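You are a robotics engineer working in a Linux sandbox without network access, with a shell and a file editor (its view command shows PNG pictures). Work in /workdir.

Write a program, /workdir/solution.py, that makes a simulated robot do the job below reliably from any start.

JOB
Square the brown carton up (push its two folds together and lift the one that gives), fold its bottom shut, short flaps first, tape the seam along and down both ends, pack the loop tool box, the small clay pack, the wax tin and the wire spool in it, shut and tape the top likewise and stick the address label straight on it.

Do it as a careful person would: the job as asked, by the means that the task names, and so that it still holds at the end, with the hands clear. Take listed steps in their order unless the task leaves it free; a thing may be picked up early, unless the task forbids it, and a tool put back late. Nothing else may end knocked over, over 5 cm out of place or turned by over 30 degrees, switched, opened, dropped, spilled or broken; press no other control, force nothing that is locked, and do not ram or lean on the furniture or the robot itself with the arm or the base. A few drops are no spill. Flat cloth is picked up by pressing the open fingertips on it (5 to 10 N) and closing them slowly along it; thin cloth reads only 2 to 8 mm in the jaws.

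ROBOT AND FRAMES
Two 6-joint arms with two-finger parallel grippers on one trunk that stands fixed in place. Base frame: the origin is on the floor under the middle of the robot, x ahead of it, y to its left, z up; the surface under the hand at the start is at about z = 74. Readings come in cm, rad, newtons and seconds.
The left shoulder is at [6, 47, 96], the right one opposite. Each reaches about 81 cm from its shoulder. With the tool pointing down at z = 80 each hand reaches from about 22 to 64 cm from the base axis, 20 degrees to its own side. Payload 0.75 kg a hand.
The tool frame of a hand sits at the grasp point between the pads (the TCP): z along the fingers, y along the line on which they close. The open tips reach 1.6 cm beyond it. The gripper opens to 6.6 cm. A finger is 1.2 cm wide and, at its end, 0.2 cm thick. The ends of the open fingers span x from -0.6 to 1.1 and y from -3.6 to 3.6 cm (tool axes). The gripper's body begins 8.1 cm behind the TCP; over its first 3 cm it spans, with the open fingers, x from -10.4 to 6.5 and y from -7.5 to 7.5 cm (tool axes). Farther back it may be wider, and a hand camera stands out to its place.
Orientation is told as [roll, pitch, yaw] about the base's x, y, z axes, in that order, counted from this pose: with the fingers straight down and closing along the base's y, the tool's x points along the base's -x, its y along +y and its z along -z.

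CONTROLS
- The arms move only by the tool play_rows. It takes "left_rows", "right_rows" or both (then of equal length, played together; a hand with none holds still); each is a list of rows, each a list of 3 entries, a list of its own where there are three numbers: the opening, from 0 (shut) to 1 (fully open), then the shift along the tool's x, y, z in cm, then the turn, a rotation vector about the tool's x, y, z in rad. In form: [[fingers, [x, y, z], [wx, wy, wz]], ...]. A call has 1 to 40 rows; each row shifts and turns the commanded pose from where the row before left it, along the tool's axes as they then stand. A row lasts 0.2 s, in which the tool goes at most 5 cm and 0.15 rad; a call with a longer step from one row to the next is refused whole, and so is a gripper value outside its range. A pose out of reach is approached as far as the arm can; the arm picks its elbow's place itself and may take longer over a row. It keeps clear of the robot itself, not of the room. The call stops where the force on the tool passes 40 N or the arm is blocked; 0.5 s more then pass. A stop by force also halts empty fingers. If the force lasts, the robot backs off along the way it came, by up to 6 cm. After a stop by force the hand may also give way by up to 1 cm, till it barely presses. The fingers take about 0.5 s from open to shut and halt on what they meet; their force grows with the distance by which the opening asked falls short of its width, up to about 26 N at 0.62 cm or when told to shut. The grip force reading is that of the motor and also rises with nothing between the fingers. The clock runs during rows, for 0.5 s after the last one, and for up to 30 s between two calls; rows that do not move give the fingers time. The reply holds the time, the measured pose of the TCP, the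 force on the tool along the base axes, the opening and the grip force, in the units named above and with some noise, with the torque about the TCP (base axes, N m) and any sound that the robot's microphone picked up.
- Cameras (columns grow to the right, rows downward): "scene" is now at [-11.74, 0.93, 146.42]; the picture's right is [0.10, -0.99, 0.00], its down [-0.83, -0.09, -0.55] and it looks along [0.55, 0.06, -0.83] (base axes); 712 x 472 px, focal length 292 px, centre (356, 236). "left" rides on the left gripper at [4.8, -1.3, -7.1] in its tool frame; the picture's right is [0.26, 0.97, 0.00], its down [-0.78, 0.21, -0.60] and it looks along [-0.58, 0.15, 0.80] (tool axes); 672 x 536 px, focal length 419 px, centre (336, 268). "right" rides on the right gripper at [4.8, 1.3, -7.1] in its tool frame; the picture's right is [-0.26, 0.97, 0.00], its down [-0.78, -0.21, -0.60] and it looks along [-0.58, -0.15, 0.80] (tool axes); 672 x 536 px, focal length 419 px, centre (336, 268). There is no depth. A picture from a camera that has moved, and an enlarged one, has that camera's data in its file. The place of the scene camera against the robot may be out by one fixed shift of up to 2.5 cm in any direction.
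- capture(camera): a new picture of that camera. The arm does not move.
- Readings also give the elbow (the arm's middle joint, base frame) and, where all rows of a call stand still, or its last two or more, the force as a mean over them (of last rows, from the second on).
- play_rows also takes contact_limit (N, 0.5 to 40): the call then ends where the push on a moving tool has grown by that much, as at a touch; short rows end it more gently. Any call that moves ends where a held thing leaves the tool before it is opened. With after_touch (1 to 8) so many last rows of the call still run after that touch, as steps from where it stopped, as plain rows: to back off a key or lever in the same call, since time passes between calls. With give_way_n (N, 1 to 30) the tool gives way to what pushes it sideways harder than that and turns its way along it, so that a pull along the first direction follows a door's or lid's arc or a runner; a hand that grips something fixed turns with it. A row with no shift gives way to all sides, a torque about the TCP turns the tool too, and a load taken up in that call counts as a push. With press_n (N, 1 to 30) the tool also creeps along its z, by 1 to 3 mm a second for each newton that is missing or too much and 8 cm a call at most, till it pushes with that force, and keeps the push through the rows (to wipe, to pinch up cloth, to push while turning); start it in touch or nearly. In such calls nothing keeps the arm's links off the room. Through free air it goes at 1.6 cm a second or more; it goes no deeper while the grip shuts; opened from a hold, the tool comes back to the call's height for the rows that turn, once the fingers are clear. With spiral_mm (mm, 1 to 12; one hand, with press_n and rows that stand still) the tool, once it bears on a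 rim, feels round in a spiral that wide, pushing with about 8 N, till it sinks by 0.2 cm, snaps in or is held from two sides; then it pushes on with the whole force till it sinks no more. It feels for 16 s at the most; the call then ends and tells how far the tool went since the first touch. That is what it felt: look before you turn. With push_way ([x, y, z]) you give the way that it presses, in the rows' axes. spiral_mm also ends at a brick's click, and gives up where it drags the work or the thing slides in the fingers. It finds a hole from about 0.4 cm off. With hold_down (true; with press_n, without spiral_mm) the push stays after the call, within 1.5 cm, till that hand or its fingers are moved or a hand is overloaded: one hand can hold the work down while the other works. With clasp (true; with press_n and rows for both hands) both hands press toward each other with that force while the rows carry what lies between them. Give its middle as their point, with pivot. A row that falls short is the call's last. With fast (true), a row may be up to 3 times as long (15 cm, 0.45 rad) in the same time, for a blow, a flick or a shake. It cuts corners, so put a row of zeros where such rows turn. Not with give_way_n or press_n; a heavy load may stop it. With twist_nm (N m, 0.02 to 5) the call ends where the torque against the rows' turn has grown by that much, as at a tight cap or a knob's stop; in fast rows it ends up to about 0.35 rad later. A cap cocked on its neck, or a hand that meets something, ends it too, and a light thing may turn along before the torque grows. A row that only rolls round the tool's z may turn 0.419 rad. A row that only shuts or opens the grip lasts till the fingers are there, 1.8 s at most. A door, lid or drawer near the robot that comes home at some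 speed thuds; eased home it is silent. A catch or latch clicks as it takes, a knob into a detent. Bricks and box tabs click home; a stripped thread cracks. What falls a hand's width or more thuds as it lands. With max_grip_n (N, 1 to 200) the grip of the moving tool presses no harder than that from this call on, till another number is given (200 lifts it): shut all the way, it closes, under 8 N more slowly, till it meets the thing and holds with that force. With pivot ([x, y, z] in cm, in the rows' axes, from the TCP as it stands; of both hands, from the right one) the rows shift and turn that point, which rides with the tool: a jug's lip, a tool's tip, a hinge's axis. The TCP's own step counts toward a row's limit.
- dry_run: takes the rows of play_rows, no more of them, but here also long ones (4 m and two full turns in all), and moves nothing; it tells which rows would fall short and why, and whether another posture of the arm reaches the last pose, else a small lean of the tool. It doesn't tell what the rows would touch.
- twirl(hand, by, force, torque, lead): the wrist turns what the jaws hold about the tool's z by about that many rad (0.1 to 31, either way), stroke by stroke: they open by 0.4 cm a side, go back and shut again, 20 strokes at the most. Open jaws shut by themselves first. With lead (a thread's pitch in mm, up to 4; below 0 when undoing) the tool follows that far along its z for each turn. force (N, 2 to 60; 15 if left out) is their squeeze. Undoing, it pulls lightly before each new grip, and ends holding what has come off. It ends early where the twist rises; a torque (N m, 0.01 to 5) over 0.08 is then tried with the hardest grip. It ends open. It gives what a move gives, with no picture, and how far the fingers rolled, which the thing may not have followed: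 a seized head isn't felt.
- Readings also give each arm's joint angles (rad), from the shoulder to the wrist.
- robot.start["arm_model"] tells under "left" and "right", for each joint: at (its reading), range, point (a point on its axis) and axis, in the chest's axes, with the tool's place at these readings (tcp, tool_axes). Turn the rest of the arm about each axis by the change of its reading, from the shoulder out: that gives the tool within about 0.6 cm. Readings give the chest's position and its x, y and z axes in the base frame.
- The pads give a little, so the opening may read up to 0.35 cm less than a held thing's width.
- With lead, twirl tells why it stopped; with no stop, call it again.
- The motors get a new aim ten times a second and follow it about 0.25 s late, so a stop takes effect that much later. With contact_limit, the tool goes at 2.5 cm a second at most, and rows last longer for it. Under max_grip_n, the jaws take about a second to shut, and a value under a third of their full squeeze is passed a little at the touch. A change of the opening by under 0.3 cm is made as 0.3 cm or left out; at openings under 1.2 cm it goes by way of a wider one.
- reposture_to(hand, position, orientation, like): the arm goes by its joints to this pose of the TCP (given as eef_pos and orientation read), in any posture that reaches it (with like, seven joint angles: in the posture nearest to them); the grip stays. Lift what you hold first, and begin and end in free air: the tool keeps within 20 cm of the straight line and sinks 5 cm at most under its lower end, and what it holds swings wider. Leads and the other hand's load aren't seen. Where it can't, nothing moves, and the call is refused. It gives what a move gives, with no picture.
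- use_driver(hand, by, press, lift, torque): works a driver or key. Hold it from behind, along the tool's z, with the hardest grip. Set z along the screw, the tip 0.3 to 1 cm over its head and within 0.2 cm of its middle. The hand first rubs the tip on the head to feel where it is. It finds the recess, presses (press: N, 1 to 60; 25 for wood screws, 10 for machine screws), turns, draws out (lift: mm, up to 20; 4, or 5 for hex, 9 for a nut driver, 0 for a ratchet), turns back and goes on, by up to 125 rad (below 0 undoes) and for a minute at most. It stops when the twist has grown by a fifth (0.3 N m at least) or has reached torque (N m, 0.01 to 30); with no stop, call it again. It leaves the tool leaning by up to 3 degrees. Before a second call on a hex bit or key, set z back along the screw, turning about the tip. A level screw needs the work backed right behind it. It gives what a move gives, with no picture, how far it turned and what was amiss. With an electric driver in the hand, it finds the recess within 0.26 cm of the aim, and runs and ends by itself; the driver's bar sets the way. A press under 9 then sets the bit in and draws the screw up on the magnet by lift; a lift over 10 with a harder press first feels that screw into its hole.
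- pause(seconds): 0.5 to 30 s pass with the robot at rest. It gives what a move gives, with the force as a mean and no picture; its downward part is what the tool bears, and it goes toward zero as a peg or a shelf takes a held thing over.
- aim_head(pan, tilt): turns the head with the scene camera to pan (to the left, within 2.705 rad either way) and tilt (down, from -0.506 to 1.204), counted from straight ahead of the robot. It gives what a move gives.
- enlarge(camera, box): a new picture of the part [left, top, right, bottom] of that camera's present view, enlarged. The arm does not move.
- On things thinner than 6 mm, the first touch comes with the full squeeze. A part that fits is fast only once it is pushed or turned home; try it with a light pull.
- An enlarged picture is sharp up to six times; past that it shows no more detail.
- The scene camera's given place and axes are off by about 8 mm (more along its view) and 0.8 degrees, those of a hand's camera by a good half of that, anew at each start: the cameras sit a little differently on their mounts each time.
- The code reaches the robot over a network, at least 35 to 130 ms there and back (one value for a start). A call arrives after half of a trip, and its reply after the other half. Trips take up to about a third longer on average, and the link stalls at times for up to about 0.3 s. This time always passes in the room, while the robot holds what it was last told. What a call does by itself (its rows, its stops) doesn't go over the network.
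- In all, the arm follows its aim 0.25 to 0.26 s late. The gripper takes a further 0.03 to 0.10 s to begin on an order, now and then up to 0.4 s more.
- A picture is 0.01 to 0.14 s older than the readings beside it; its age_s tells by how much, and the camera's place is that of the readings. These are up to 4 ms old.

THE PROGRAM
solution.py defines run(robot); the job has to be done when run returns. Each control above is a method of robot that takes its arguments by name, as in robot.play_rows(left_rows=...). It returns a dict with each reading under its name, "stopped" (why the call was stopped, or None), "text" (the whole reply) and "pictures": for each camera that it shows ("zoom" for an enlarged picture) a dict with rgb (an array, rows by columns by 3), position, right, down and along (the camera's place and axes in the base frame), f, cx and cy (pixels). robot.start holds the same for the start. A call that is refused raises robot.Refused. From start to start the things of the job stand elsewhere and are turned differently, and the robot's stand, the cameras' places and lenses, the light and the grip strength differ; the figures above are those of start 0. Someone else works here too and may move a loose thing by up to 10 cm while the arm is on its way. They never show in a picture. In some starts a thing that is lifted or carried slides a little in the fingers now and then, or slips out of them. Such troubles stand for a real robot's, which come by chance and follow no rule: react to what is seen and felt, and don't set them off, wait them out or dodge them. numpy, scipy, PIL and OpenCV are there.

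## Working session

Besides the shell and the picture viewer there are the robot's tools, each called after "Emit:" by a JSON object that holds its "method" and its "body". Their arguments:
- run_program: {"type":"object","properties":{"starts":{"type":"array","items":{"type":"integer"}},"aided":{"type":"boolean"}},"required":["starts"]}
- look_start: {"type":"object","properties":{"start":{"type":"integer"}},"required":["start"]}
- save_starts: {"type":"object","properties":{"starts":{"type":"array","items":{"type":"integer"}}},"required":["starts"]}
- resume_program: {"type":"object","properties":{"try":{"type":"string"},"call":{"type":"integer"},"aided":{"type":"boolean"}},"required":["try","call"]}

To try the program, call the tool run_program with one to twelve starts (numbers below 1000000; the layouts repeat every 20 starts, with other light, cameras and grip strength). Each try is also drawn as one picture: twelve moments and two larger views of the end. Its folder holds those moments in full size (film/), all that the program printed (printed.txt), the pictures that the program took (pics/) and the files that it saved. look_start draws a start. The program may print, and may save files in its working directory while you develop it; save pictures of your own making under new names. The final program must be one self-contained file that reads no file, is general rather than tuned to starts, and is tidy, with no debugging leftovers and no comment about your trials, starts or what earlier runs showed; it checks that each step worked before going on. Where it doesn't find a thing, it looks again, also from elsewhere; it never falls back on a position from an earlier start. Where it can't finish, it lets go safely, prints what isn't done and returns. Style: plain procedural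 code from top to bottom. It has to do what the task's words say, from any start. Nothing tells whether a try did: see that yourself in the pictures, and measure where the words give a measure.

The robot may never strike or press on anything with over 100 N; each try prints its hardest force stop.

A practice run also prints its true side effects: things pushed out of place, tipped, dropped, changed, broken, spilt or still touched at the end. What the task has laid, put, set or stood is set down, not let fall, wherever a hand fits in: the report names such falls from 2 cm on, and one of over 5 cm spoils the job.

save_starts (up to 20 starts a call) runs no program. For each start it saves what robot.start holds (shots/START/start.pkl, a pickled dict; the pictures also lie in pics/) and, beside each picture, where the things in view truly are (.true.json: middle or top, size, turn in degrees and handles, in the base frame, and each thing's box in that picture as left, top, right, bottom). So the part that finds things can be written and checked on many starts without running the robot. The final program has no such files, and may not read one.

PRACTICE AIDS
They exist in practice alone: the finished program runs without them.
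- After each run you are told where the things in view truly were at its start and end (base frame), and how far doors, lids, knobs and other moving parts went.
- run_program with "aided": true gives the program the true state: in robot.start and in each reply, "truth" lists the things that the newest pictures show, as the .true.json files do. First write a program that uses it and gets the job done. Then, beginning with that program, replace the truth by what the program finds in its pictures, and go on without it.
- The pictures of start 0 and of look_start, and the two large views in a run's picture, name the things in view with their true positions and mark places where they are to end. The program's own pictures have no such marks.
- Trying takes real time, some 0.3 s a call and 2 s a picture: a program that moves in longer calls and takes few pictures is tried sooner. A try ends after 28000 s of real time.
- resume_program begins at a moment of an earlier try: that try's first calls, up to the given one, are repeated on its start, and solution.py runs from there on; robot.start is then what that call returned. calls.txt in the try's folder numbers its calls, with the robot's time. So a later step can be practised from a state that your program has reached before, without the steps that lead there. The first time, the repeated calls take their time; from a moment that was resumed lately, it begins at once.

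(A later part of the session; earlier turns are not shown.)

```bash
cd /workdir && cat dev/front.py
```

```text
from job import *


# ---------------------------------------------------------------- surveying the table

def look_for_item(robot, name):
    last = [(*S['things'][name][:2], 13)] if name in S['things'] else []
    look_for(robot, name, lambda shot, *where: find_item(shot, name, *where), last + [(43, 21, 23), (42, 45, 22), (42, -20, 22)])


def look_for_label(robot):
    last = [(*S['things']['label'][:2], 12)] if 'label' in S['things'] else []
    look_for(robot, 'label', find_label, last + [(53, 16, 14), (48, 20, 24)])


def note_flat(place):
    S['flat'], S['things']['carton'] = place, (*place, LENGTH + WIDTH, WALL + 2 * FLAP, 0, 1.2)


def get_bearings(robot):
    note_flat(calibrate(robot))
    S['overview'] = take(robot, 'scene')
    S['edge'] = table_edge(S['overview'])
    S['station'] = vec(np.clip(S['edge'] + 6.5, 33.5, 37), -10.4, 11)
    return True


def survey(robot):
    look_for_gun(robot)
    look_for_label(robot)
    shot = close_up(robot, vec(45, 25, TABLE), 29)
    find_tub(shot, (46, 45), 14)
    for name in ITEMS:
        if not find_item(shot, name, (43, 21), 23):
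            look_for_item(robot, name)
    plan_room()
    return True


# ---------------------------------------------------------------- picking the items
# The style of a grasp is the tool's lean along the item, its tilt across it and how far from the middle it grips.

USUAL = (16, 0, 0)


def in_hand(place, lean, tilt, slide):
    """The tool's pose on an item that lies at a place."""
    R = rz(place[2]) @ rx(tilt) @ leaning(vec(1, 0, 0), lean, vec(1, 0, 0))
    return at(placed(vec(slide - lean / 50, 0, 0.9 + abs(tilt) / 30), place), R)


def item_place(name):
    return vec(*S['things'][name][:3])


def item_opening(name, play=2.2):
    return min(1, (ITEMS[name][0][1] + play) / 6.6)


def over_item(p, R):
    """The pose from which the hand's camera sees the item that the given pose would grip."""
    return p + 11.5 * UP + 6 * unit(R[:, 0] * vec(1, 1, 0)), R


def grasp_merit(name, place, style):
    """Above zero where the left hand can reach an item at a place and fits in there."""
    p, R = in_hand(place, *style)
    reach = ease('left', [(p, R), (p + 9 * UP, R), over_item(p, R)])
    if reach < 0:
        return reach - 5
    points = hull(p, R, item_opening(name))
    room = min(clearance(points, others(name)), points[:len(BODY_POINTS), 2].min() - TABLE)
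    return min(room, 12 * reach, 1.8) + 0.1 * reach


def best_grasp(name, place, styles):
    """The merit, the place with the yaw that the hand takes, and the style of the best grasp."""
    turned = [place + vec(0, 0, angle) for angle in range(0, 360, 20 if ITEMS[name][0][2] else 180)]
    choices = [(grasp_merit(name, place, style), place, style) for place in turned for style in styles]
    return max(choices, key=lambda choice: choice[0] - np.abs(np.subtract(choice[2], USUAL)) @ vec(0.004, 0.025, 0.06))


def all_styles(name):
    spare = (ITEMS[name][0][0] - ITEMS[name][0][1]) / 2.1
    return [(lean, tilt, slide) for lean in (-25, -12, 0, 16, 30, 42, 52) for tilt in (-14, 0, 14)
            for slide in {-spare, -spare / 2, 0, spare / 2, spare}]


def sight_item(robot, name, styles):
    """Brings the left hand over an item, following it if it has been moved; gives its place and the style of the grasp."""
    for _ in range(4):
        merit, known, style = best_grasp(name, item_place(name), styles)
        DEBUG(robot, 'grasp', name, known, merit, style)
        if merit < 0:
            break
        p, R = over_item(*in_hand(known, *style))
        S['left']['grip'] = item_opening(name)
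        swing(robot, 'left', p + 7 * UP, R)
        move(robot, 'left', p)
        if not find_item(take(robot, 'left'), name, known, 12):
            look_for_item(robot, name)
        elif np.linalg.norm((item_place(name) - known)[:2]) < 1.5:
            place = item_place(name)
            place[2] = known[2] + (0 if ITEMS[name][0][2] else (place[2] - known[2] + 90) % 180 - 90)
            return place, style
    raise Mishap(f'the {name} lies where it cannot be gripped')


def pick(robot, name, styles):
    place, style = S['grasp'] = sight_item(robot, name, styles)
    p, R = in_hand(place, *style)
    move(robot, 'left', p + 10 * UP, R)
    move(robot, 'left', p + 4.5 * UP)
    settle(robot, 'left')
    shot = take(robot, 'left')
    there = covered(shot, item_colour(shot, name), [solid(S['things'][name])])[1]
    DEBUG(robot, 'item', name + ' there', there, shot)
    if there < 0.05:
        raise Mishap(f'the {name} has been moved')
    move(robot, 'left', p, step=0.7)
    settle(robot, 'left', within=0.25, times=1)
    hold('left', name, 2)
    grip(robot, 'left', 0, 7, max_grip_n=12)
    DEBUG(None, 'width', 'left')
    if width('left') > ITEMS[name][0][1] + 0.7:
        hold('left', None)
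        raise Mishap(f'the {name} is not held squarely')
    shift(robot, 'left', 5 * UP, step=1)


def release(robot, name):
    hold('left', None)
    grip(robot, 'left', item_opening(name, 1.3), 4, max_grip_n=200)


def set_down(robot, name, place, style, lift):
    """Carries the held item to a place, at least so high, and lets it go there."""
    p, R = in_hand(place, *style)
    shift(robot, 'left', max(0, p[2] + lift - S['left']['aim'][0][2]) * UP)
    swing(robot, 'left', p + lift * UP, R)
    move(robot, 'left', p + 1.5 * UP)
    settle(robot, 'left')
    move(robot, 'left', p - 0.15 * UP, step=0.4)
    S['things'][name] = (*place, *ITEMS[name][0])
    release(robot, name)
    shift(robot, 'left', 18 * UP)


# ---------------------------------------------------------------- making room

def packing_station():
    return S['station'] + vec(0, 3, -4)


def packing_merit(name, place):
    """The merit of the usual grasp when the carton stands ready to be packed."""
    present, S['things']['carton'] = S['things']['carton'], (*packing_station(), 23, 23, 0, 17.5)
    merit = best_grasp(name, place, [USUAL])[0]
    S['things']['carton'] = present
    return merit


def out_of_the_way(thing):
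    """How far a thing keeps from the room that the work on the carton needs."""
    return np.maximum(beside(S['room'], thing), S['room'][:, 2] - TABLE - thing[6]).min()


def free_place(name, start, style):
    """A place near by, out of the way of the work, where a held item can be set down and taken again."""
    size, choices = ITEMS[name][0], []
    footprint = solid((0, 0, 0, *size)) - TABLE * UP if size[2] else lattice(*np.outer((*size[:2], 0), (-0.5, 0.5)), spacing=1.5)
    tub = S['things'].get('tub', (46, 37))
    for place in lattice((S['edge'] + 4, 58), (12, tub[1] + 2), (0, 0), spacing=2):
        for place in place + np.outer(range(0, 180, 180 if size[2] else 20), UP):
            points = placed(footprint, place)
            room = min(clearance(points, others(name)), points[:, 0].min() - S['edge'] + 1, out_of_the_way((*place, *size)) + 0.8)
            if room > 1.8 and (place[0] < tub[0] or place[1] < tub[1] - 9):
                choices.append((min(room, 4) - 0.04 * np.linalg.norm((place - start)[:2]), place))
    for _, place in sorted(choices, key=first, reverse=True):
        merit, place, _ = best_grasp(name, place, [style])
        if min(merit, packing_merit(name, place)) > 0.9:
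            return place
    return start


def shift_item(robot, name):
    pick(robot, name, all_styles(name))
    start, style = S['grasp']
    goal = free_place(name, start, style)
    DEBUG(robot, 'goal', name, goal)
    room = min(clearance(np.vstack([solid((*place, *ITEMS[name][0])), hull(*in_hand(place, *style), 1)]) + 5 * UP, others(name))
               for place in np.linspace(start, goal, 12))
    set_down(robot, name, goal, style, 5 if room > 0.8 else 13)


def make_room(robot):
    """Sets aside an item that is in the way, or that the hand could not take later; done when there is none."""
    park(robot, *HANDS)
    shot = close_up(robot, vec(45, 28, TABLE), 32)
    for name in ITEMS:
        if not find_item(shot, name, item_place(name), 12):
            look_for_item(robot, name)
    misplaced = [name for name in ITEMS if out_of_the_way(S['things'][name]) < 0.5 or packing_merit(name, item_place(name)) < 0.4]
    if misplaced:
        shift_item(robot, max(misplaced, key=lambda name: best_grasp(name, item_place(name), all_styles(name))[0]))
    return not misplaced


# ---------------------------------------------------------------- squaring the carton

def at_left_fold(flat, gap, height, lean, push=0):
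    e = rz(flat[2])[:, 0]
    return *at(placed(vec(-18.5 - gap, 0, height), flat), leaning(-e, lean, e)), 0.75, push * e


def at_right_fold(flat, angle, gap, below, push=0):
    e, (c, s) = rz(flat[2])[:, 0], cos_sin(angle)
    return *at(placed(vec(4.1 + 15 * c + gap, 0, 15 * s - below), flat), leaning(e, 4, e)), 0.75, -push * e


def squaring_room(flat):
    """Points that the carton and the hands come to as it is squared."""
    sheet = lattice((-18.7, 18.7), (-12.6, 12.6), (0, 0))
    wall = lattice((0, 10.6), (-12.6, 12.6), (0, 0)) @ [(-1, 0, 0.95), (0, 1, 0), UP] - vec(18.7, 0, 0)
    hands = [at_left_fold(flat, 1.3, 0, 20), at_left_fold(flat, 0.5, 0.2, 38), at_right_fold(flat, 0, 1.3, 0)]
    return np.vstack([placed(np.vstack([sheet, wall]), flat)] + [hull(*pose[:3]) for pose in hands])


def plan_room():
    """Chooses where the flat carton is to be squared, as far from the items as the gun and the feeder allow."""
    def merit(flat):
        room = clearance(squaring_room(flat), others('carton', *ITEMS))
        return 3 * min(room, 2) - 0.25 * abs(flat[1] + 18) - 0.4 * (flat[0] - near) - 0.1 * abs(flat[2] + 82)

    near = max(37.5, S['edge'] + 9)
    S['goal'] = max(lattice((near, near + 4), (-23, -9), (-20, -14), spacing=1) * vec(1, 1, 5), key=merit)
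    sheet = lattice((-18.7, 18.7), (-12.6, 12.6), (0, 0))
    S['room'] = np.vstack([squaring_room(S['goal']), placed(lattice((-11, 11), (-14, 19), (0, 0)), S['station'])]
                          + [placed(sheet, place) for place in np.linspace(S['flat'], S['goal'], 5)[1:]])
    DEBUG(None, 'goal', 'flat', S['flat'], S['goal'], merit(S['goal']))


def slide_flat(robot):
    """Drags the flat carton to its goal under the right hand's fingertips; it turns only while it slides."""
    def pressing(place, height, push):
        return *at(placed(vec(1, 0, height), place), rz(place[2] + 90) @ DOWN), 1, -push * UP

    for attempt in range(6):
        park(robot, *HANDS)
        note_flat(find_flat(robot, S['flat']))
        DEBUG(robot, 'goal', 'flat is', S['flat'])
        flat, goal = S['flat'], S['goal']
        if (np.abs(flat - goal) < vec(1, 1, 4) * (1 + attempt // 3)).all():
            return
        approach(robot, 'right', *pressing(flat, 3, 0)[:3], 12 * UP)
        play(robot, {'right': [pressing(flat, *key) for key in through([(3, 0), (0.9, 0), (0.9, 12)])]})
        strokes = 1 + int(abs(goal[2] - flat[2]) / 20)
        play(robot, {'right': [pressing(flat + (goal - flat) * t - vec(3, 0, 0) * np.sin(np.pi * strokes * t) ** 2, 0.9, 12)
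                               for t in np.linspace(0, 1, 10 + 10 * strokes)]})
        DEBUG(robot, 'dragged', 'right', quiet=True)
        play(robot, {'right': [pressing(goal, *key) for key in through([(0.9, 12), (0.9, 0), (12, 0)])]})
    raise Mishap('the flat carton could not be brought to a free place')


def push_open(robot, start, squeeze):
    """Pushes the folds together and lifts the right one, from an angle till the walls are past upright."""
    def both(keys, count):
        keys = through(keys, count)
        play(robot, {'left': [at_left_fold(flat, gap + (lean - 20) / 45, height + (lean - 20) / 70, lean, push)
                              for _, gap, _, height, lean, push in keys],
                     'right': [at_right_fold(flat, angle, gap, below, push) for angle, gap, below, _, _, push in keys]})

    flat, angle = S['flat'], max(35, start + 15)
    approach(robot, 'left', *at_left_fold(flat, 1.4, 1.2, 20)[:3], 13 * UP)
    approach(robot, 'right', *at_right_fold(flat, start, 1.4, -1.2)[:3], 13 * UP)
    squeezed, lifted = (start + 2, 0, 0.6, -0.05, 20, squeeze), (angle, 0, 0.6, -0.05, 20, 10)
    both([(start, 1.4, -1.2, 1.2, 20, 0), (start, 1.4, 0.2, -0.05, 20, 0), (start, 0, 0.2, -0.05, 20, 0), squeezed], 5)
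    DEBUG(robot, 'squeezed', *HANDS, quiet=True)
    both([squeezed, (start + 10, *squeezed[1:]), lifted], 8)
    DEBUG(robot, 'lifted', *HANDS, quiet=True)
    span = np.linalg.norm(at_right_fold(flat, angle, 0, 0.6)[0] - at_left_fold(flat, 0, 0, 4)[0])
    if np.linalg.norm(tip('right') - tip('left')) > span + 1.2:
        both([lifted, (start, 0, 0.2, -0.05, 20, 8), (start, 1.5, 0, 0, 20, 0), (start, 1.5, -14, 14, 20, 0)], 6)
        raise Mishap('the fold has not given')
    both([lifted, (angle + 20, 0, 1.3, -0.05, 38, 5), (angle + 40, 0, 1.5, -0.05, 38, 3), (100, 0, 1.5, -0.05, 38, 3)], 8)
    DEBUG(robot, 'upright', *HANDS, quiet=True)


def overbend(robot):
    """With the right fingers on the upper right fold, leans the walls far over to the left and eases them back."""
    e = rz(S['flat'][2])[:, 0]
    R = leaning(-e, 22, e)

    def on_fold(angle, gap, below):
        c, s = cos_sin(angle)
        return placed(vec(3.5 + 15 * c + gap, 0, 15 * s + 0.6 - below), S['flat']) - R @ vec(-0.4, 0, 0.3), R, 0.75, np.zeros(3)

    play(robot, {'right': line(S['right']['aim'], on_fold(103, 0, 1)[:2], 0.5, 0.06)})
    S['left']['push'] = np.zeros(3)
    shift(robot, 'left', 7 * UP - 5 * e)
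    shift(robot, 'left', 14 * UP - 8 * e)
    play(robot, {'right': [on_fold(*key) for key in through([(103, 0, 1), (135, 0, 0.6), (130, 0.3, 0), (100, 0.3, 0), (68, 0.3, 0)], 7)]})
    shift(robot, 'right', 3 * e + 12 * UP)


def work_creases(robot, start):
    """Presses the top wall over to the left as far as it goes, so that the carton comes to rest square."""
    e = rz(S['flat'][2])[:, 0]

    def on_top(angle, below):
        c, s = cos_sin(angle)
        return *at(placed(vec(0.5 + 15 * c, 0, 15 * s + 0.45 - below), S['flat']), leaning(e, 8, e)), 0.75

    approach(robot, 'right', *on_top(start, -1.2), 6 * UP)
    play(robot, {'right': [on_top(*key) for key in through([(start, -1.2), (start, 0.3), (100, 0.3), (130, 0), (144, 0)], 8)]})
    DEBUG(robot, 'pressed', 'right', quiet=True)
    note(robot.pause(seconds=3))
    play(robot, {'right': [on_top(*key) for key in through([(144, 0), (120, -0.1), (92, -0.1), (92, -7)], 7)]})


def wall_angle(robot):
    """Looks at the lying carton; gives the angle to which its walls have risen."""
    def offset(skew):
        return 7.5 + HALF_WIDTH * cos_sin(skew)[1]

    park(robot, *HANDS)
    shot = close_up(robot, vec(*S['flat'][:2], TABLE + 6), 27)
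    guesses = [vec(*beyond(S['flat'], -offset(skew)) + vec(0, 0, 90), skew, 0, 0, 0, 0) for skew in (-80, -55, -15)]
    S['carton'], edges, brown = max((fit_carton(shot, guess, 'lying', range(4)) for guess in guesses), key=lambda fit: fit[1] + fit[2])
    DEBUG(robot, 'carton', S['carton'], edges, brown, shot)
    note_flat(beyond(S['carton'][:3] - vec(0, 0, 90), offset(S['carton'][SKEW])))
    return 90 + S['carton'][SKEW]


def square_up(robot):
    """Opens the carton, or goes on bending its creases; done when it rests square."""
    angle = wall_angle(robot) if S['attempt'] else 0
    if angle < 10:
        slide_flat(robot)
        push_open(robot, 0, (20, 24, 17, 27)[S['attempt'] % 4])
        overbend(robot)
    elif angle < 55:
        push_open(robot, angle, 5)
        overbend(robot)
    elif angle < 83:
        work_creases(robot, angle)
    return angle >= 83


def stand_up(robot):
    """Takes the lying carton by its upper near flap and stands it on its other end."""
    if S['attempt']:
        find_stance(robot, ('lying', 4, 0), ('on flaps', 3, 0))
    if S['stance'] == 'on flaps':
        return True
    look_at_carton(robot)
    e, n = rz(S['carton'][YAW] - 90)[:, :2].T
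    hinge = carton_panels(S['carton'], 'lying')[3, 0] - WALL / 2 * n
    lean = turn(-np.radians(15) * e)
    start, R = hinge - 5.6 * lean @ n + 1.5 * e, lean @ axes(rz(10) @ n, x=e)
    place = S['station'] + vec(3, -2.5, 4)
    goal, yaw = placed(vec(7.5, -1.5, 25), place), place[YAW] - S['carton'][YAW]
    approach(robot, 'right', start - 7 * R[:, 2] - 1.6 * UP, R, 0.9, 9.6 * UP)
    move(robot, 'right', start, step=1)
    settle(robot, 'right')
    pinch_flap(robot, 'right')
    play(robot, {'right': [(start + (goal - start) * t + 9 * np.sin(np.pi * t ** 0.7) * UP, rz(yaw * t) @ turn(-np.radians(75) * t * e) @ R)
                           for t in np.linspace(0, 1, 25)[1:]]})
    shift(robot, 'right', -2.2 * UP, step=0.5)
    let_go(robot, 'right')
    S['stance'], S['carton'] = 'on flaps', vec(*place, -5, 0, 0, 0, 0)
    look_at_carton(robot, NEAR, FAR)
    return True
```

```bash
cd /workdir && cat dev/back.py dev/hooks.py dev/dbg.py; cat lg.sh; cat ed.py
```

```text
from front import *


# ---------------------------------------------------------------- packing
# For each item: how far beside the seam it goes, on what height it stands, and the tool's tilt toward the middle.

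PACKING = {'loop tool box': (3.2, 0, 14), 'clay pack': (-3.2, 0, -14), 'wire spool': (3.2, 2.6, 10), 'wax tin': (-3.2, 3.3, -10)}


def spread_flaps(robot):
    """Bends the long flaps so far outward that the hand fits between them."""
    look_at_carton(robot, *ALL_FLAPS)
    bend_long_flaps(robot, packing_station(), 4.5, -55)
    for hand in HANDS:
        let_go(robot, hand)
    look_at_carton(robot, *ALL_FLAPS)
    return S['carton'][[NEAR, FAR]].max() < -12


def put_in(robot, name, box):
    """Sets a held item down in the middle of the carton, where the short flaps will not sweep."""
    (c, u, w), (aside, level, tilt), (offset, facing) = box, PACKING[name], in_hand(vec(0, 0, 0), *USUAL)

    def holding(along, height, share):
        R = turn(-np.radians(tilt * share) * u) @ axes(UP, x=u)
        floor = TABLE + 0.9 + level + share * ITEMS[name][0][1] / 2 * abs(cos_sin(tilt)[1])
        return vec(*c[:2], floor + height * (17.5 - level)) + along * u + aside * share * w + R @ (offset - TABLE * UP), R @ facing

    shift(robot, 'left', 10 * UP)
    path = [holding(*key) for key in through([(20, 1, 0), (10, 1, 0), (3, 1, 0), (0.5, 0.6, 0.3), (0, 0.35, 0.9), (0, 0.12, 1)], 4)]
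    swing(robot, 'left', *holding(22, 1, 0))
    play(robot, {'left': path})
    settle(robot, 'left')
    DEBUG(robot, 'over', 'left', quiet=True)
    move(robot, 'left', *holding(0, 0, 1), step=0.5)
    DEBUG(robot, 'down', 'left')
    release(robot, name)
    del S['things'][name]
    withdraw(robot, 'left', 3, 0)
    play(robot, {'left': path[-6:3:-1]})
    DEBUG(robot, 'packed', name)


def pack(robot, name):
    if name in S['things']:
        box = look_at_carton(robot, *ALL_FLAPS)
        find_item(close_up(robot, vec(*item_place(name)[:2], TABLE + 2), 19), name, item_place(name), 13)
        if best_grasp(name, item_place(name), [USUAL])[0] < 0:
            shift_item(robot, name)
        else:
            pick(robot, name, [USUAL])
            put_in(robot, name, box)
    return name not in S['things']


# ---------------------------------------------------------------- the label

def on_label(point, yaw, pitch, skew):
    """The pose with the jaws flat on a point of the label, which runs on toward yaw and down by pitch."""
    return at(point, rz(yaw) @ ry(pitch) @ rz(skew) @ axes([1, 0, 0], y=-UP))


def at_label(skew, back=0, up=0, ahead=0):
    """The pose for pinching the label's free end, with the hand skewed in its plane; or so far off it."""
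    place = S['things']['label'][:3]
    point = vec(1.2 + skew / 130 - LABEL[0] / 2 + ahead, 0, LABEL[3] + up) - back * rz(skew)[:, 0]
    return on_label(placed(point, place), place[2], 14, skew)


def label_skew():
    """The least skew at which the hand comes to the label clear of all else."""
    def merit(skew):
        path = [at_label(skew), at_label(skew, 3, 0.5), at_label(skew, 4, 4.5), at_label(skew, 0, 11, 2)]
        room = min(clearance(hull(*point, 0.35), others('label', 'feeder')) for point in path)
        return min(room, 30 * ease('left', path, -1), 3) + skew / 100

    DEBUG(None, 'note', 'skews', [merit(skew) for skew in range(0, -46, -15)])
    return max(range(0, -46, -15), key=merit)


def take_label(robot):
    """Pinches the label's free end and peels it off upward."""
    look_for_label(robot)
    S['skew'] = skew = label_skew()
    rebend(robot, 'left', *at_label(skew, 6, 17), -1)
    S['left']['grip'] = 1
    move(robot, 'left', *at_label(skew, 7, 11))
    known = S['things']['label'][:2]
    seen = spot_label(take(robot, 'left'), known, 12, LABEL[3])
    if seen is None or np.linalg.norm(seen[:2] - known) > 2:
        raise Mishap('the label is not where it was')
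    approach(robot, 'left', *at_label(skew, 3, 0.5), 0.35, 4 * UP)
    move(robot, 'left', *at_label(skew), step=0.5)
    settle(robot, 'left')
    DEBUG(robot, 'at', 'left')
    hold('left', 'label')
    grip(robot, 'left', 0, 4)
    move(robot, 'left', *at_label(skew, 0, 6.6, 1.8), step=0.4)
    shift(robot, 'left', 5 * UP, step=0.7)
    DEBUG(robot, 'off', 'left')


def label_on_carton(robot, height=0):
    """The place at which the head sees the label on the carton, or so high over it; or None."""
    c = box_at(S['carton'])[0] + height * UP
    shot = close_up(robot, c, 16)
    DEBUG(robot, 'label', shot)
    return spot_label(shot, c, 7, c[2] + 0.2 - TABLE)


def wiping(middle, along, height, gap, push):
    u = box_at(S['carton'])[1]
    return *at(middle + along * u + height * UP, leaning(-u, 35, u)), max(AJAR, gap / 6.6), -push * UP


def lay_label(robot):
    """Lowers the label till its free end lies on the carton, pins that with the right hand, lets the other end go and dabs it down."""
    (c, u, w), skew = box_at(S['carton']), S['skew']
    middle = c - 3.1 * w - skew / 25 * u + 0.2 * UP

    def holding(along, height, pitch):
        return on_label(middle + along * u + height * UP, S['carton'][YAW] - 90, pitch * (1 - skew / 53), skew)

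    swing(robot, 'left', *holding(10, 10, 8))
    move(robot, 'left', *holding(3.4, 6, 8))
    settle(robot, 'left')
    if label_on_carton(robot, 4) is None:
        hold('left', None)
        raise Mishap('the label is not in the left hand')
    play(robot, {'left': [holding(*key) for key in through([(3.4, 6, 8), (3.4, 3.6, 8), (3.9, 2.2, 12), (4.2, 1.3, 16)], 6)]})
    approach(robot, 'right', *wiping(middle, -4.2, 1.5, 0, 0)[:3], 7 * UP - 2 * u)
    keys = [(-4.2, 1.5, 0, 0), (-4.2, 0.3, 0, 0), (-4.2, 0.3, 0, 7)]
    play(robot, {'right': [wiping(middle, *key) for key in through(keys)]})
    DEBUG(robot, 'pinned', *HANDS)
    hold('left', None)
    play(robot, {'left': [(*holding(*key), 0.2) for key in through([(4.2, 1.9, 16), (4.2, 1.9, 16), (7.5, 2.2, 16), (11, 6, 20)], 6)]})
    move(robot, 'left', *holding(16, 18, 10))
    park(robot, 'left')
    keys = keys[:0:-1]
    for along in (-1.5, 1.5):
        keys += [(along - 1.5, 2, 0, 0), (along, 1.2, 0, 0), (along, 0.3, 0, 4), (along, 0.3, 0, 0)]
    play(robot, {'right': [wiping(middle, *key) for key in through(keys + [(1.5, 7, 0, 0)])]})


def put_label_on(robot):
    bring_to_station(robot)
    if label_on_carton(robot) is None:
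        S['things']['carton'] = (*S['carton'][:3], WIDTH + 1, LENGTH + 1, 0, WALL + 0.5)
        take_label(robot)
        lay_label(robot)
        park(robot, *HANDS)
    return label_on_carton(robot) is not None


def rub_label_down(robot):
    """With the carton held, wipes along the label's middle and its edges; then checks that it lies straight."""
    box = look_at_carton(robot)
    place = label_on_carton(robot)
    if place is None:
        return False
    middle, keys = vec(*place[:2], box[0][2] + 0.2), [(5, 2.5, 0, 0)]
    hold_far_flap(robot, box)
    approach(robot, 'right', *wiping(middle, *keys[0])[:3], 7 * UP - 2 * box[1])
    for gap in (0, 4.6):
        keys += [(5, 2.5, gap, 0), (5, 0.3, gap, 0), *[(along, 0.3, gap, 7) for along in (5, 2, -1.5, -5)], (-5, 0.3, gap, 0), (-5, 2.5, gap, 0)]
    play(robot, {'right': [wiping(middle, *key) for key in through(keys)]})
    withdraw(robot, 'right', 6, 5)
    lift_left_hand(robot, box[2])
    look_at_carton(robot)
    place = label_on_carton(robot)
    return place is not None and abs((place[YAW] - S['carton'][YAW]) % 180 - 90) < 8


# ---------------------------------------------------------------- the job

def put_down(robot, hand):
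    held = S[hand]['holds']
    if held == 'tape gun':
        lift_gun(robot, box_at(S['carton']))
        return_gun(robot)
    elif held == 'label':
        shift(robot, hand, 8 * UP)
        lay_label(robot)
    elif held in ITEMS:
        set_down(robot, held, *S['grasp'], 20)


def get_clear(robot, hand):
    hold(hand, None)
    grip(robot, hand, max(0.6, min(1, (width(hand) + 1) / 6.6)), 3, max_grip_n=200)
    if pose(hand)[0][2] < 104:
        withdraw(robot, hand, 5, 1)
        shift(robot, hand, max(0, 102 - S[hand]['aim'][0][2]) * UP)
    park(robot, hand)


def recover(robot):
    """Puts down what the hands hold and takes them clear, the right one first."""
    for hand, action in product(HANDS[::-1], (put_down, get_clear)):
        for _ in range(3):
            for each in HANDS:
                anchor(robot, each)
                rest(each)
            with suppress(Mishap, robot.Refused):
                action(robot, hand)
                break


def persist(robot, what, step, tries):
    """Repeats a step till its check passes."""
    for S['attempt'] in range(tries):
        try:
            if step(robot):
                return True
        except (Mishap, robot.Refused) as trouble:
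            print(f'While trying to {what}: {trouble}')
            DEBUG(robot, 'mishap', trouble)
            recover(robot)
    return False


def shutting(end):
    return [(f"fold the {end}'s short flaps", fold_short_flaps, 3), (f"fold the {end}'s long flaps", fold_long_flaps, 3),
            (f'tape the {end}', tape_seam, 3)]


STEPS = [('calibrate on the flat carton', get_bearings, 3), ('find the things', survey, 2), ('make room', make_room, 12),
         ('square the carton up', square_up, 9), ('stand it up', stand_up, 3), *shutting('bottom'), ('turn it over', turn_over, 6),
         ('spread its long flaps', spread_flaps, 3), *[(f'pack the {name}', partial(pack, name=name), 6) for name in PACKING],
         *shutting('top'), ('put the label on', put_label_on, 4), ('rub it down, straight', rub_label_down, 2)]


def run(robot):
    begin(robot)
    for k, step in enumerate(STEPS):
        if not persist(robot, *step):
            print('Not done:', '; '.join(what for what, _, _ in STEPS[k:]))
            return
    print('The carton is packed, taped and labelled.')
from dbg import *
import vision,job,front,back
from back import *
N={'loop tool box':'loop tool box','clay pack':'small clay pack','wire spool':'wire spool','wax tin':'wax tin','label':'address label','gun':'red tape gun'}
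RB=[None]
def save(shot,tag,draw=lambda im:0):
    name=f'{RB[0].n:04d}_{tag}'.replace(' ','')
    keep({k:v for k,v in shot.items() if k!='colours'},name); im=shot['rgb'][:,:,::-1].copy(); draw(im)
    os.makedirs('o',exist_ok=True); cv2.imwrite(f'o/{name}.jpg',im)
def DEBUG(robot,tag,*a,**k):
    robot=RB[0]; n=f'[{robot.n}]'
    if tag=='item':
        name,q,shot=a; base=name.replace(' there',''); t=S['things'].get('handle' if base=='gun' else base); tr=T.get(N[base])
        log(n,name,f'{q:.2f}',t and vec(*t[:3]).round(1),tr and t and ('err',(vec(*t[:2])-tr['centre'][:2]).round(1),round((t[2]-tr['yaw']+45)%90-45)))
        if 'tool' in shot or q<.6: save(shot,name,lambda im:t and cv2.polylines(im,[cv2.convexHull(project(shot,solid(t,7.5*(base=='label'))).astype(np.int32))],True,(255,255,0)))
    elif tag=='carton':
        s,e,b,shot=a; d={''.join(w[0] for w in m[13:].replace(' flap','').split()):round(t['now']) for m,t in T.items() if 'now' in t and 'carton' in m}
        log(n,'carton',s.round(1),f'{e:.2f} {b:.2f}',' '.join(f'{k}{v}' for k,v in d.items() if k[1]!='w' or k=='lw'))
        save(shot,'carton',lambda im:[cv2.circle(im,(int(u),int(v)),1,(255,255,0),-1) for u,v in carton_edges(shot,carton_panels(s,S.get('stance','lying')))[0]])
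    elif tag in('grasp','goal','note'): log(n,tag,*[np.round(x,1) if not isinstance(x,str) else x for x in a])
    elif tag=='packed': save(take(robot,'left'),'packed'); log('packed',a[0],T.get(N[a[0]],{}).get('centre'))
    elif tag=='picture': save(a[0],'pic')
    elif tag=='label': save(a[0],'lab'); tr=T.get('address label'); k=T.get('brown carton'); log(n,'label true',tr and (tr['centre'],tr['yaw']),k and k['yaw'])
    elif tag=='film': save(close_up(robot,a[0],16),'film'); tr=T.get('address label'); log(n,'film',tr and (tr['centre'],tr['yaw']))
    elif tag=='mishap':
        log(n,'MISHAP',a[0]); st(n+' at',*HANDS); log('where',' < '.join(f'{f.name}:{f.lineno}' for f in traceback.extract_tb(a[0].__traceback__)[:0:-1] if f.name not in('play','send','move','shift','g')))
        if 'overview' in S: save(close_up(robot,vec(40,0,TABLE+8),34),'mishap')
    elif tag=='tape':
        r=roller_place(box_at(S['carton']),0); r=roller_place(box_at(S['carton']),pried()*(-1 if r[0]>15 and r[2]<0 else 1))
        log(n,'tape',a[0] if isinstance(a[0],str) else a[0][:3].round(1),'r',r.round(1),'F',force('right').round(0),'L',force('left').round(0),'w',width('right'),S['read']['right_grasp_force'])
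        if S.get('film'):
            c,u,w=box_at(S['carton']); save(close_up(robot,c+r[0]*u-11*u+4*UP,16),'t'); g=T.get('red tape gun'); k=T.get('brown carton inside')
            if g and k: log('   true gun',(np.array([u,w,UP])@(vec(*g['centre'])-c)+vec(11.35,0,0)).round(1),g['yaw'],'carton',(np.array([u,w,UP])@(vec(*k['top'])-c)).round(1),k['yaw'],'roll',(np.array([u,w,UP])@(pose('right')[0]+pose('right')[1]@SLANT.T@ROLL-c)+vec(11.35,0,0)).round(1),'handle',g.get('handles') and (np.array([u,w,UP])@(vec(*g['handles'][0])-c)+vec(11.35,0,0)).round(1),'tilt',g.get('tilt'),'tcp',(np.array([u,w,UP])@(pose('right')[0]-c)+vec(11.35,0,0)).round(1))
    elif tag=='width': log('width',width(a[0])) if abs(width(a[0])-.3)>.12 else 0
    elif k.get('quiet'): pass
    else: st(f'{n} {tag}',*a) if a else None
vision.DEBUG=job.DEBUG=front.DEBUG=back.DEBUG=DEBUG
def drive(robot,steps=None,until=99):
    steps=steps or STEPS; first_step=0
    if robot.start.get('time_s',1)!=0:
        src,k=open('/workdir/resume.txt').read().split()[:2]; first_step=int(k)+1
        n,state,t,tt=pickle.load(open(f'/workdir/runs/{src}/ck_{k}.pkl','rb'))
        robot=Counter(robot,n); S.clear(); S.update(state,heard=[]); T.update(t); TT.update(tt)
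    else:
        robot=Counter(robot); begin(robot); T.update({t['name']:t for t in robot.start.get('truth',[])}); TT.update(T)
        S['variant']=int(robot.start['left_eef_pos'][0]*100)%2; log('variant',S['variant'])
    RB[0]=robot
    try:
        for k,step in list(enumerate(steps))[first_step:until+1]:
            S['step']=k; ok=persist(robot,*step)
            pickle.dump((robot.n,S,T,TT),open(f'ck_{k}.pkl','wb')); pickle.dump(REC,open('rec.pkl','wb'))
            log('==','done' if ok else 'FAILED',k,step[0],'tries',S['attempt']+1,'call',robot.n,'t',S['read']['time_s'],*(('gun',TT['red tape gun']['centre'][:2],TT['red tape gun']['yaw']) if k in(1,7,16) and 'red tape gun' in TT else ()))
            if not ok: print('FAILED',step[0]); break
    except Exception:
        log(traceback.format_exc()); print('EXC',traceback.format_exc()[-300:])
import pickle,json,os,sys,traceback
import numpy as np
from vision import *
np.set_printoptions(precision=2,suppress=True,linewidth=200)
def force(h): return np.array(S['read'][h+'_contact_force'])
class Counter:
    def __init__(s,robot,n=0): s._r=robot; s.n=n; s.start=robot.start; s.Refused=robot.Refused
    def __getattr__(s,name):
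        f=getattr(s._r,name)
        def g(**k):
            s.n+=1
            try: r=f(**k)
            except s.Refused as e: log(f'  [{s.n}] REFUSED',name,str(e)[:150]); raise
            if 'truth' in r: T.clear(); T.update({t['name']:t for t in r['truth']}); TT.update(T)
            if r.get('stopped'): log(f'  [{s.n}] STOP',r['stopped'][:150])
            extra=[l for l in r['text'].split('\n') if l and not l.startswith(('left_','right_','time_s','chest','head pan','right joints','left joints','stopped','stops so','taken')) and 'times; it has' not in l and 'the force is the mean' not in l]
            if extra and name!='dry_run': log(f'  [{s.n}] TEXT',extra)
            if name=='play_rows':
                REC.append((s.n,S.get('step'),*[(tip(h),S[h]['aim'][0]+S[h]['aim'][1]@TIP,np.array(r[h+'_contact_force']),r[h+'_width']) for h in HANDS if not note(r) is None]))
            return r
        return g
T={}; TT={}; REC=[]
_log=[None]
def log(*a):
    if _log[0] is None: _log[0]=open('log.txt','w')
    print(*a,file=_log[0],flush=True)
def st(tag,*hands):
    for h in hands or HANDS:
        p,R=pose(h); a=S[h]['aim']
        log(tag,h[0],'tip',tip(h).round(1),'e',(p-a[0]).round(1),'er',np.degrees(rotvec(R@a[1].T)).round(0),'F',force(h).round(0),'w',width(h),'q',joints(h).round(1))
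def keep(p,name):
    os.makedirs('s',exist_ok=True)
    cv2.imwrite(f's/{name}.png',p['rgb'][:,:,::-1]); pickle.dump(({k:v for k,v in p.items() if k!='rgb'},dict(T),{k:S.get(k) for k in ('carton','stance','things','station')}),open(f's/{name}.pkl','wb'))
def fetch(f):
    p,t,*s=pickle.load(open(f[:-4]+'.pkl','rb')); p['rgb']=cv2.imread(f)[:,:,::-1].copy(); p['T']=t; p['S']=s and s[0]; return p
#!/bin/bash
# lg.sh [run glob] [grep -v pattern] : compact log
d=$(ls -d /workdir/runs/${1:-*} | sort -V | tail -1); echo $d
grep -v "^ *File\|~~~\|^Traceback\|^    \|held thing left${2:+\\|$2}" $d/log.txt | sed 's/  */ /g; s/ q \[.*//; s/ er \[[^]]*\]//; s/array//g' | cut -c1-${CUT:-150} | awk '/heard/{printf "%s", $0; next}1' | sed "s/ TEXT \['heard://g; s/'\]//g" | tail -${TAIL:-200}
def sub(f,a,b,n=1):
    f='/workdir/dev/'+f+'.py'; s=open(f).read(); assert s.count(a)==n,(f,a,s.count(a)); open(f,'w').write(s.replace(a,b))
def redef(f,name,text):
    import re
    f='/workdir/dev/'+f+'.py'; s=open(f).read(); a=s.index('\ndef '+name+'(')+1
    m=re.compile(r'\n\n\n(?=\S)').search(s,a); b=m.start()+1 if m else len(s)
    t=text.strip('\n')
    open(f,'w').write(s[:a]+t+'\n'+s[b:] if t else s[:a]+s[b+2:])
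```

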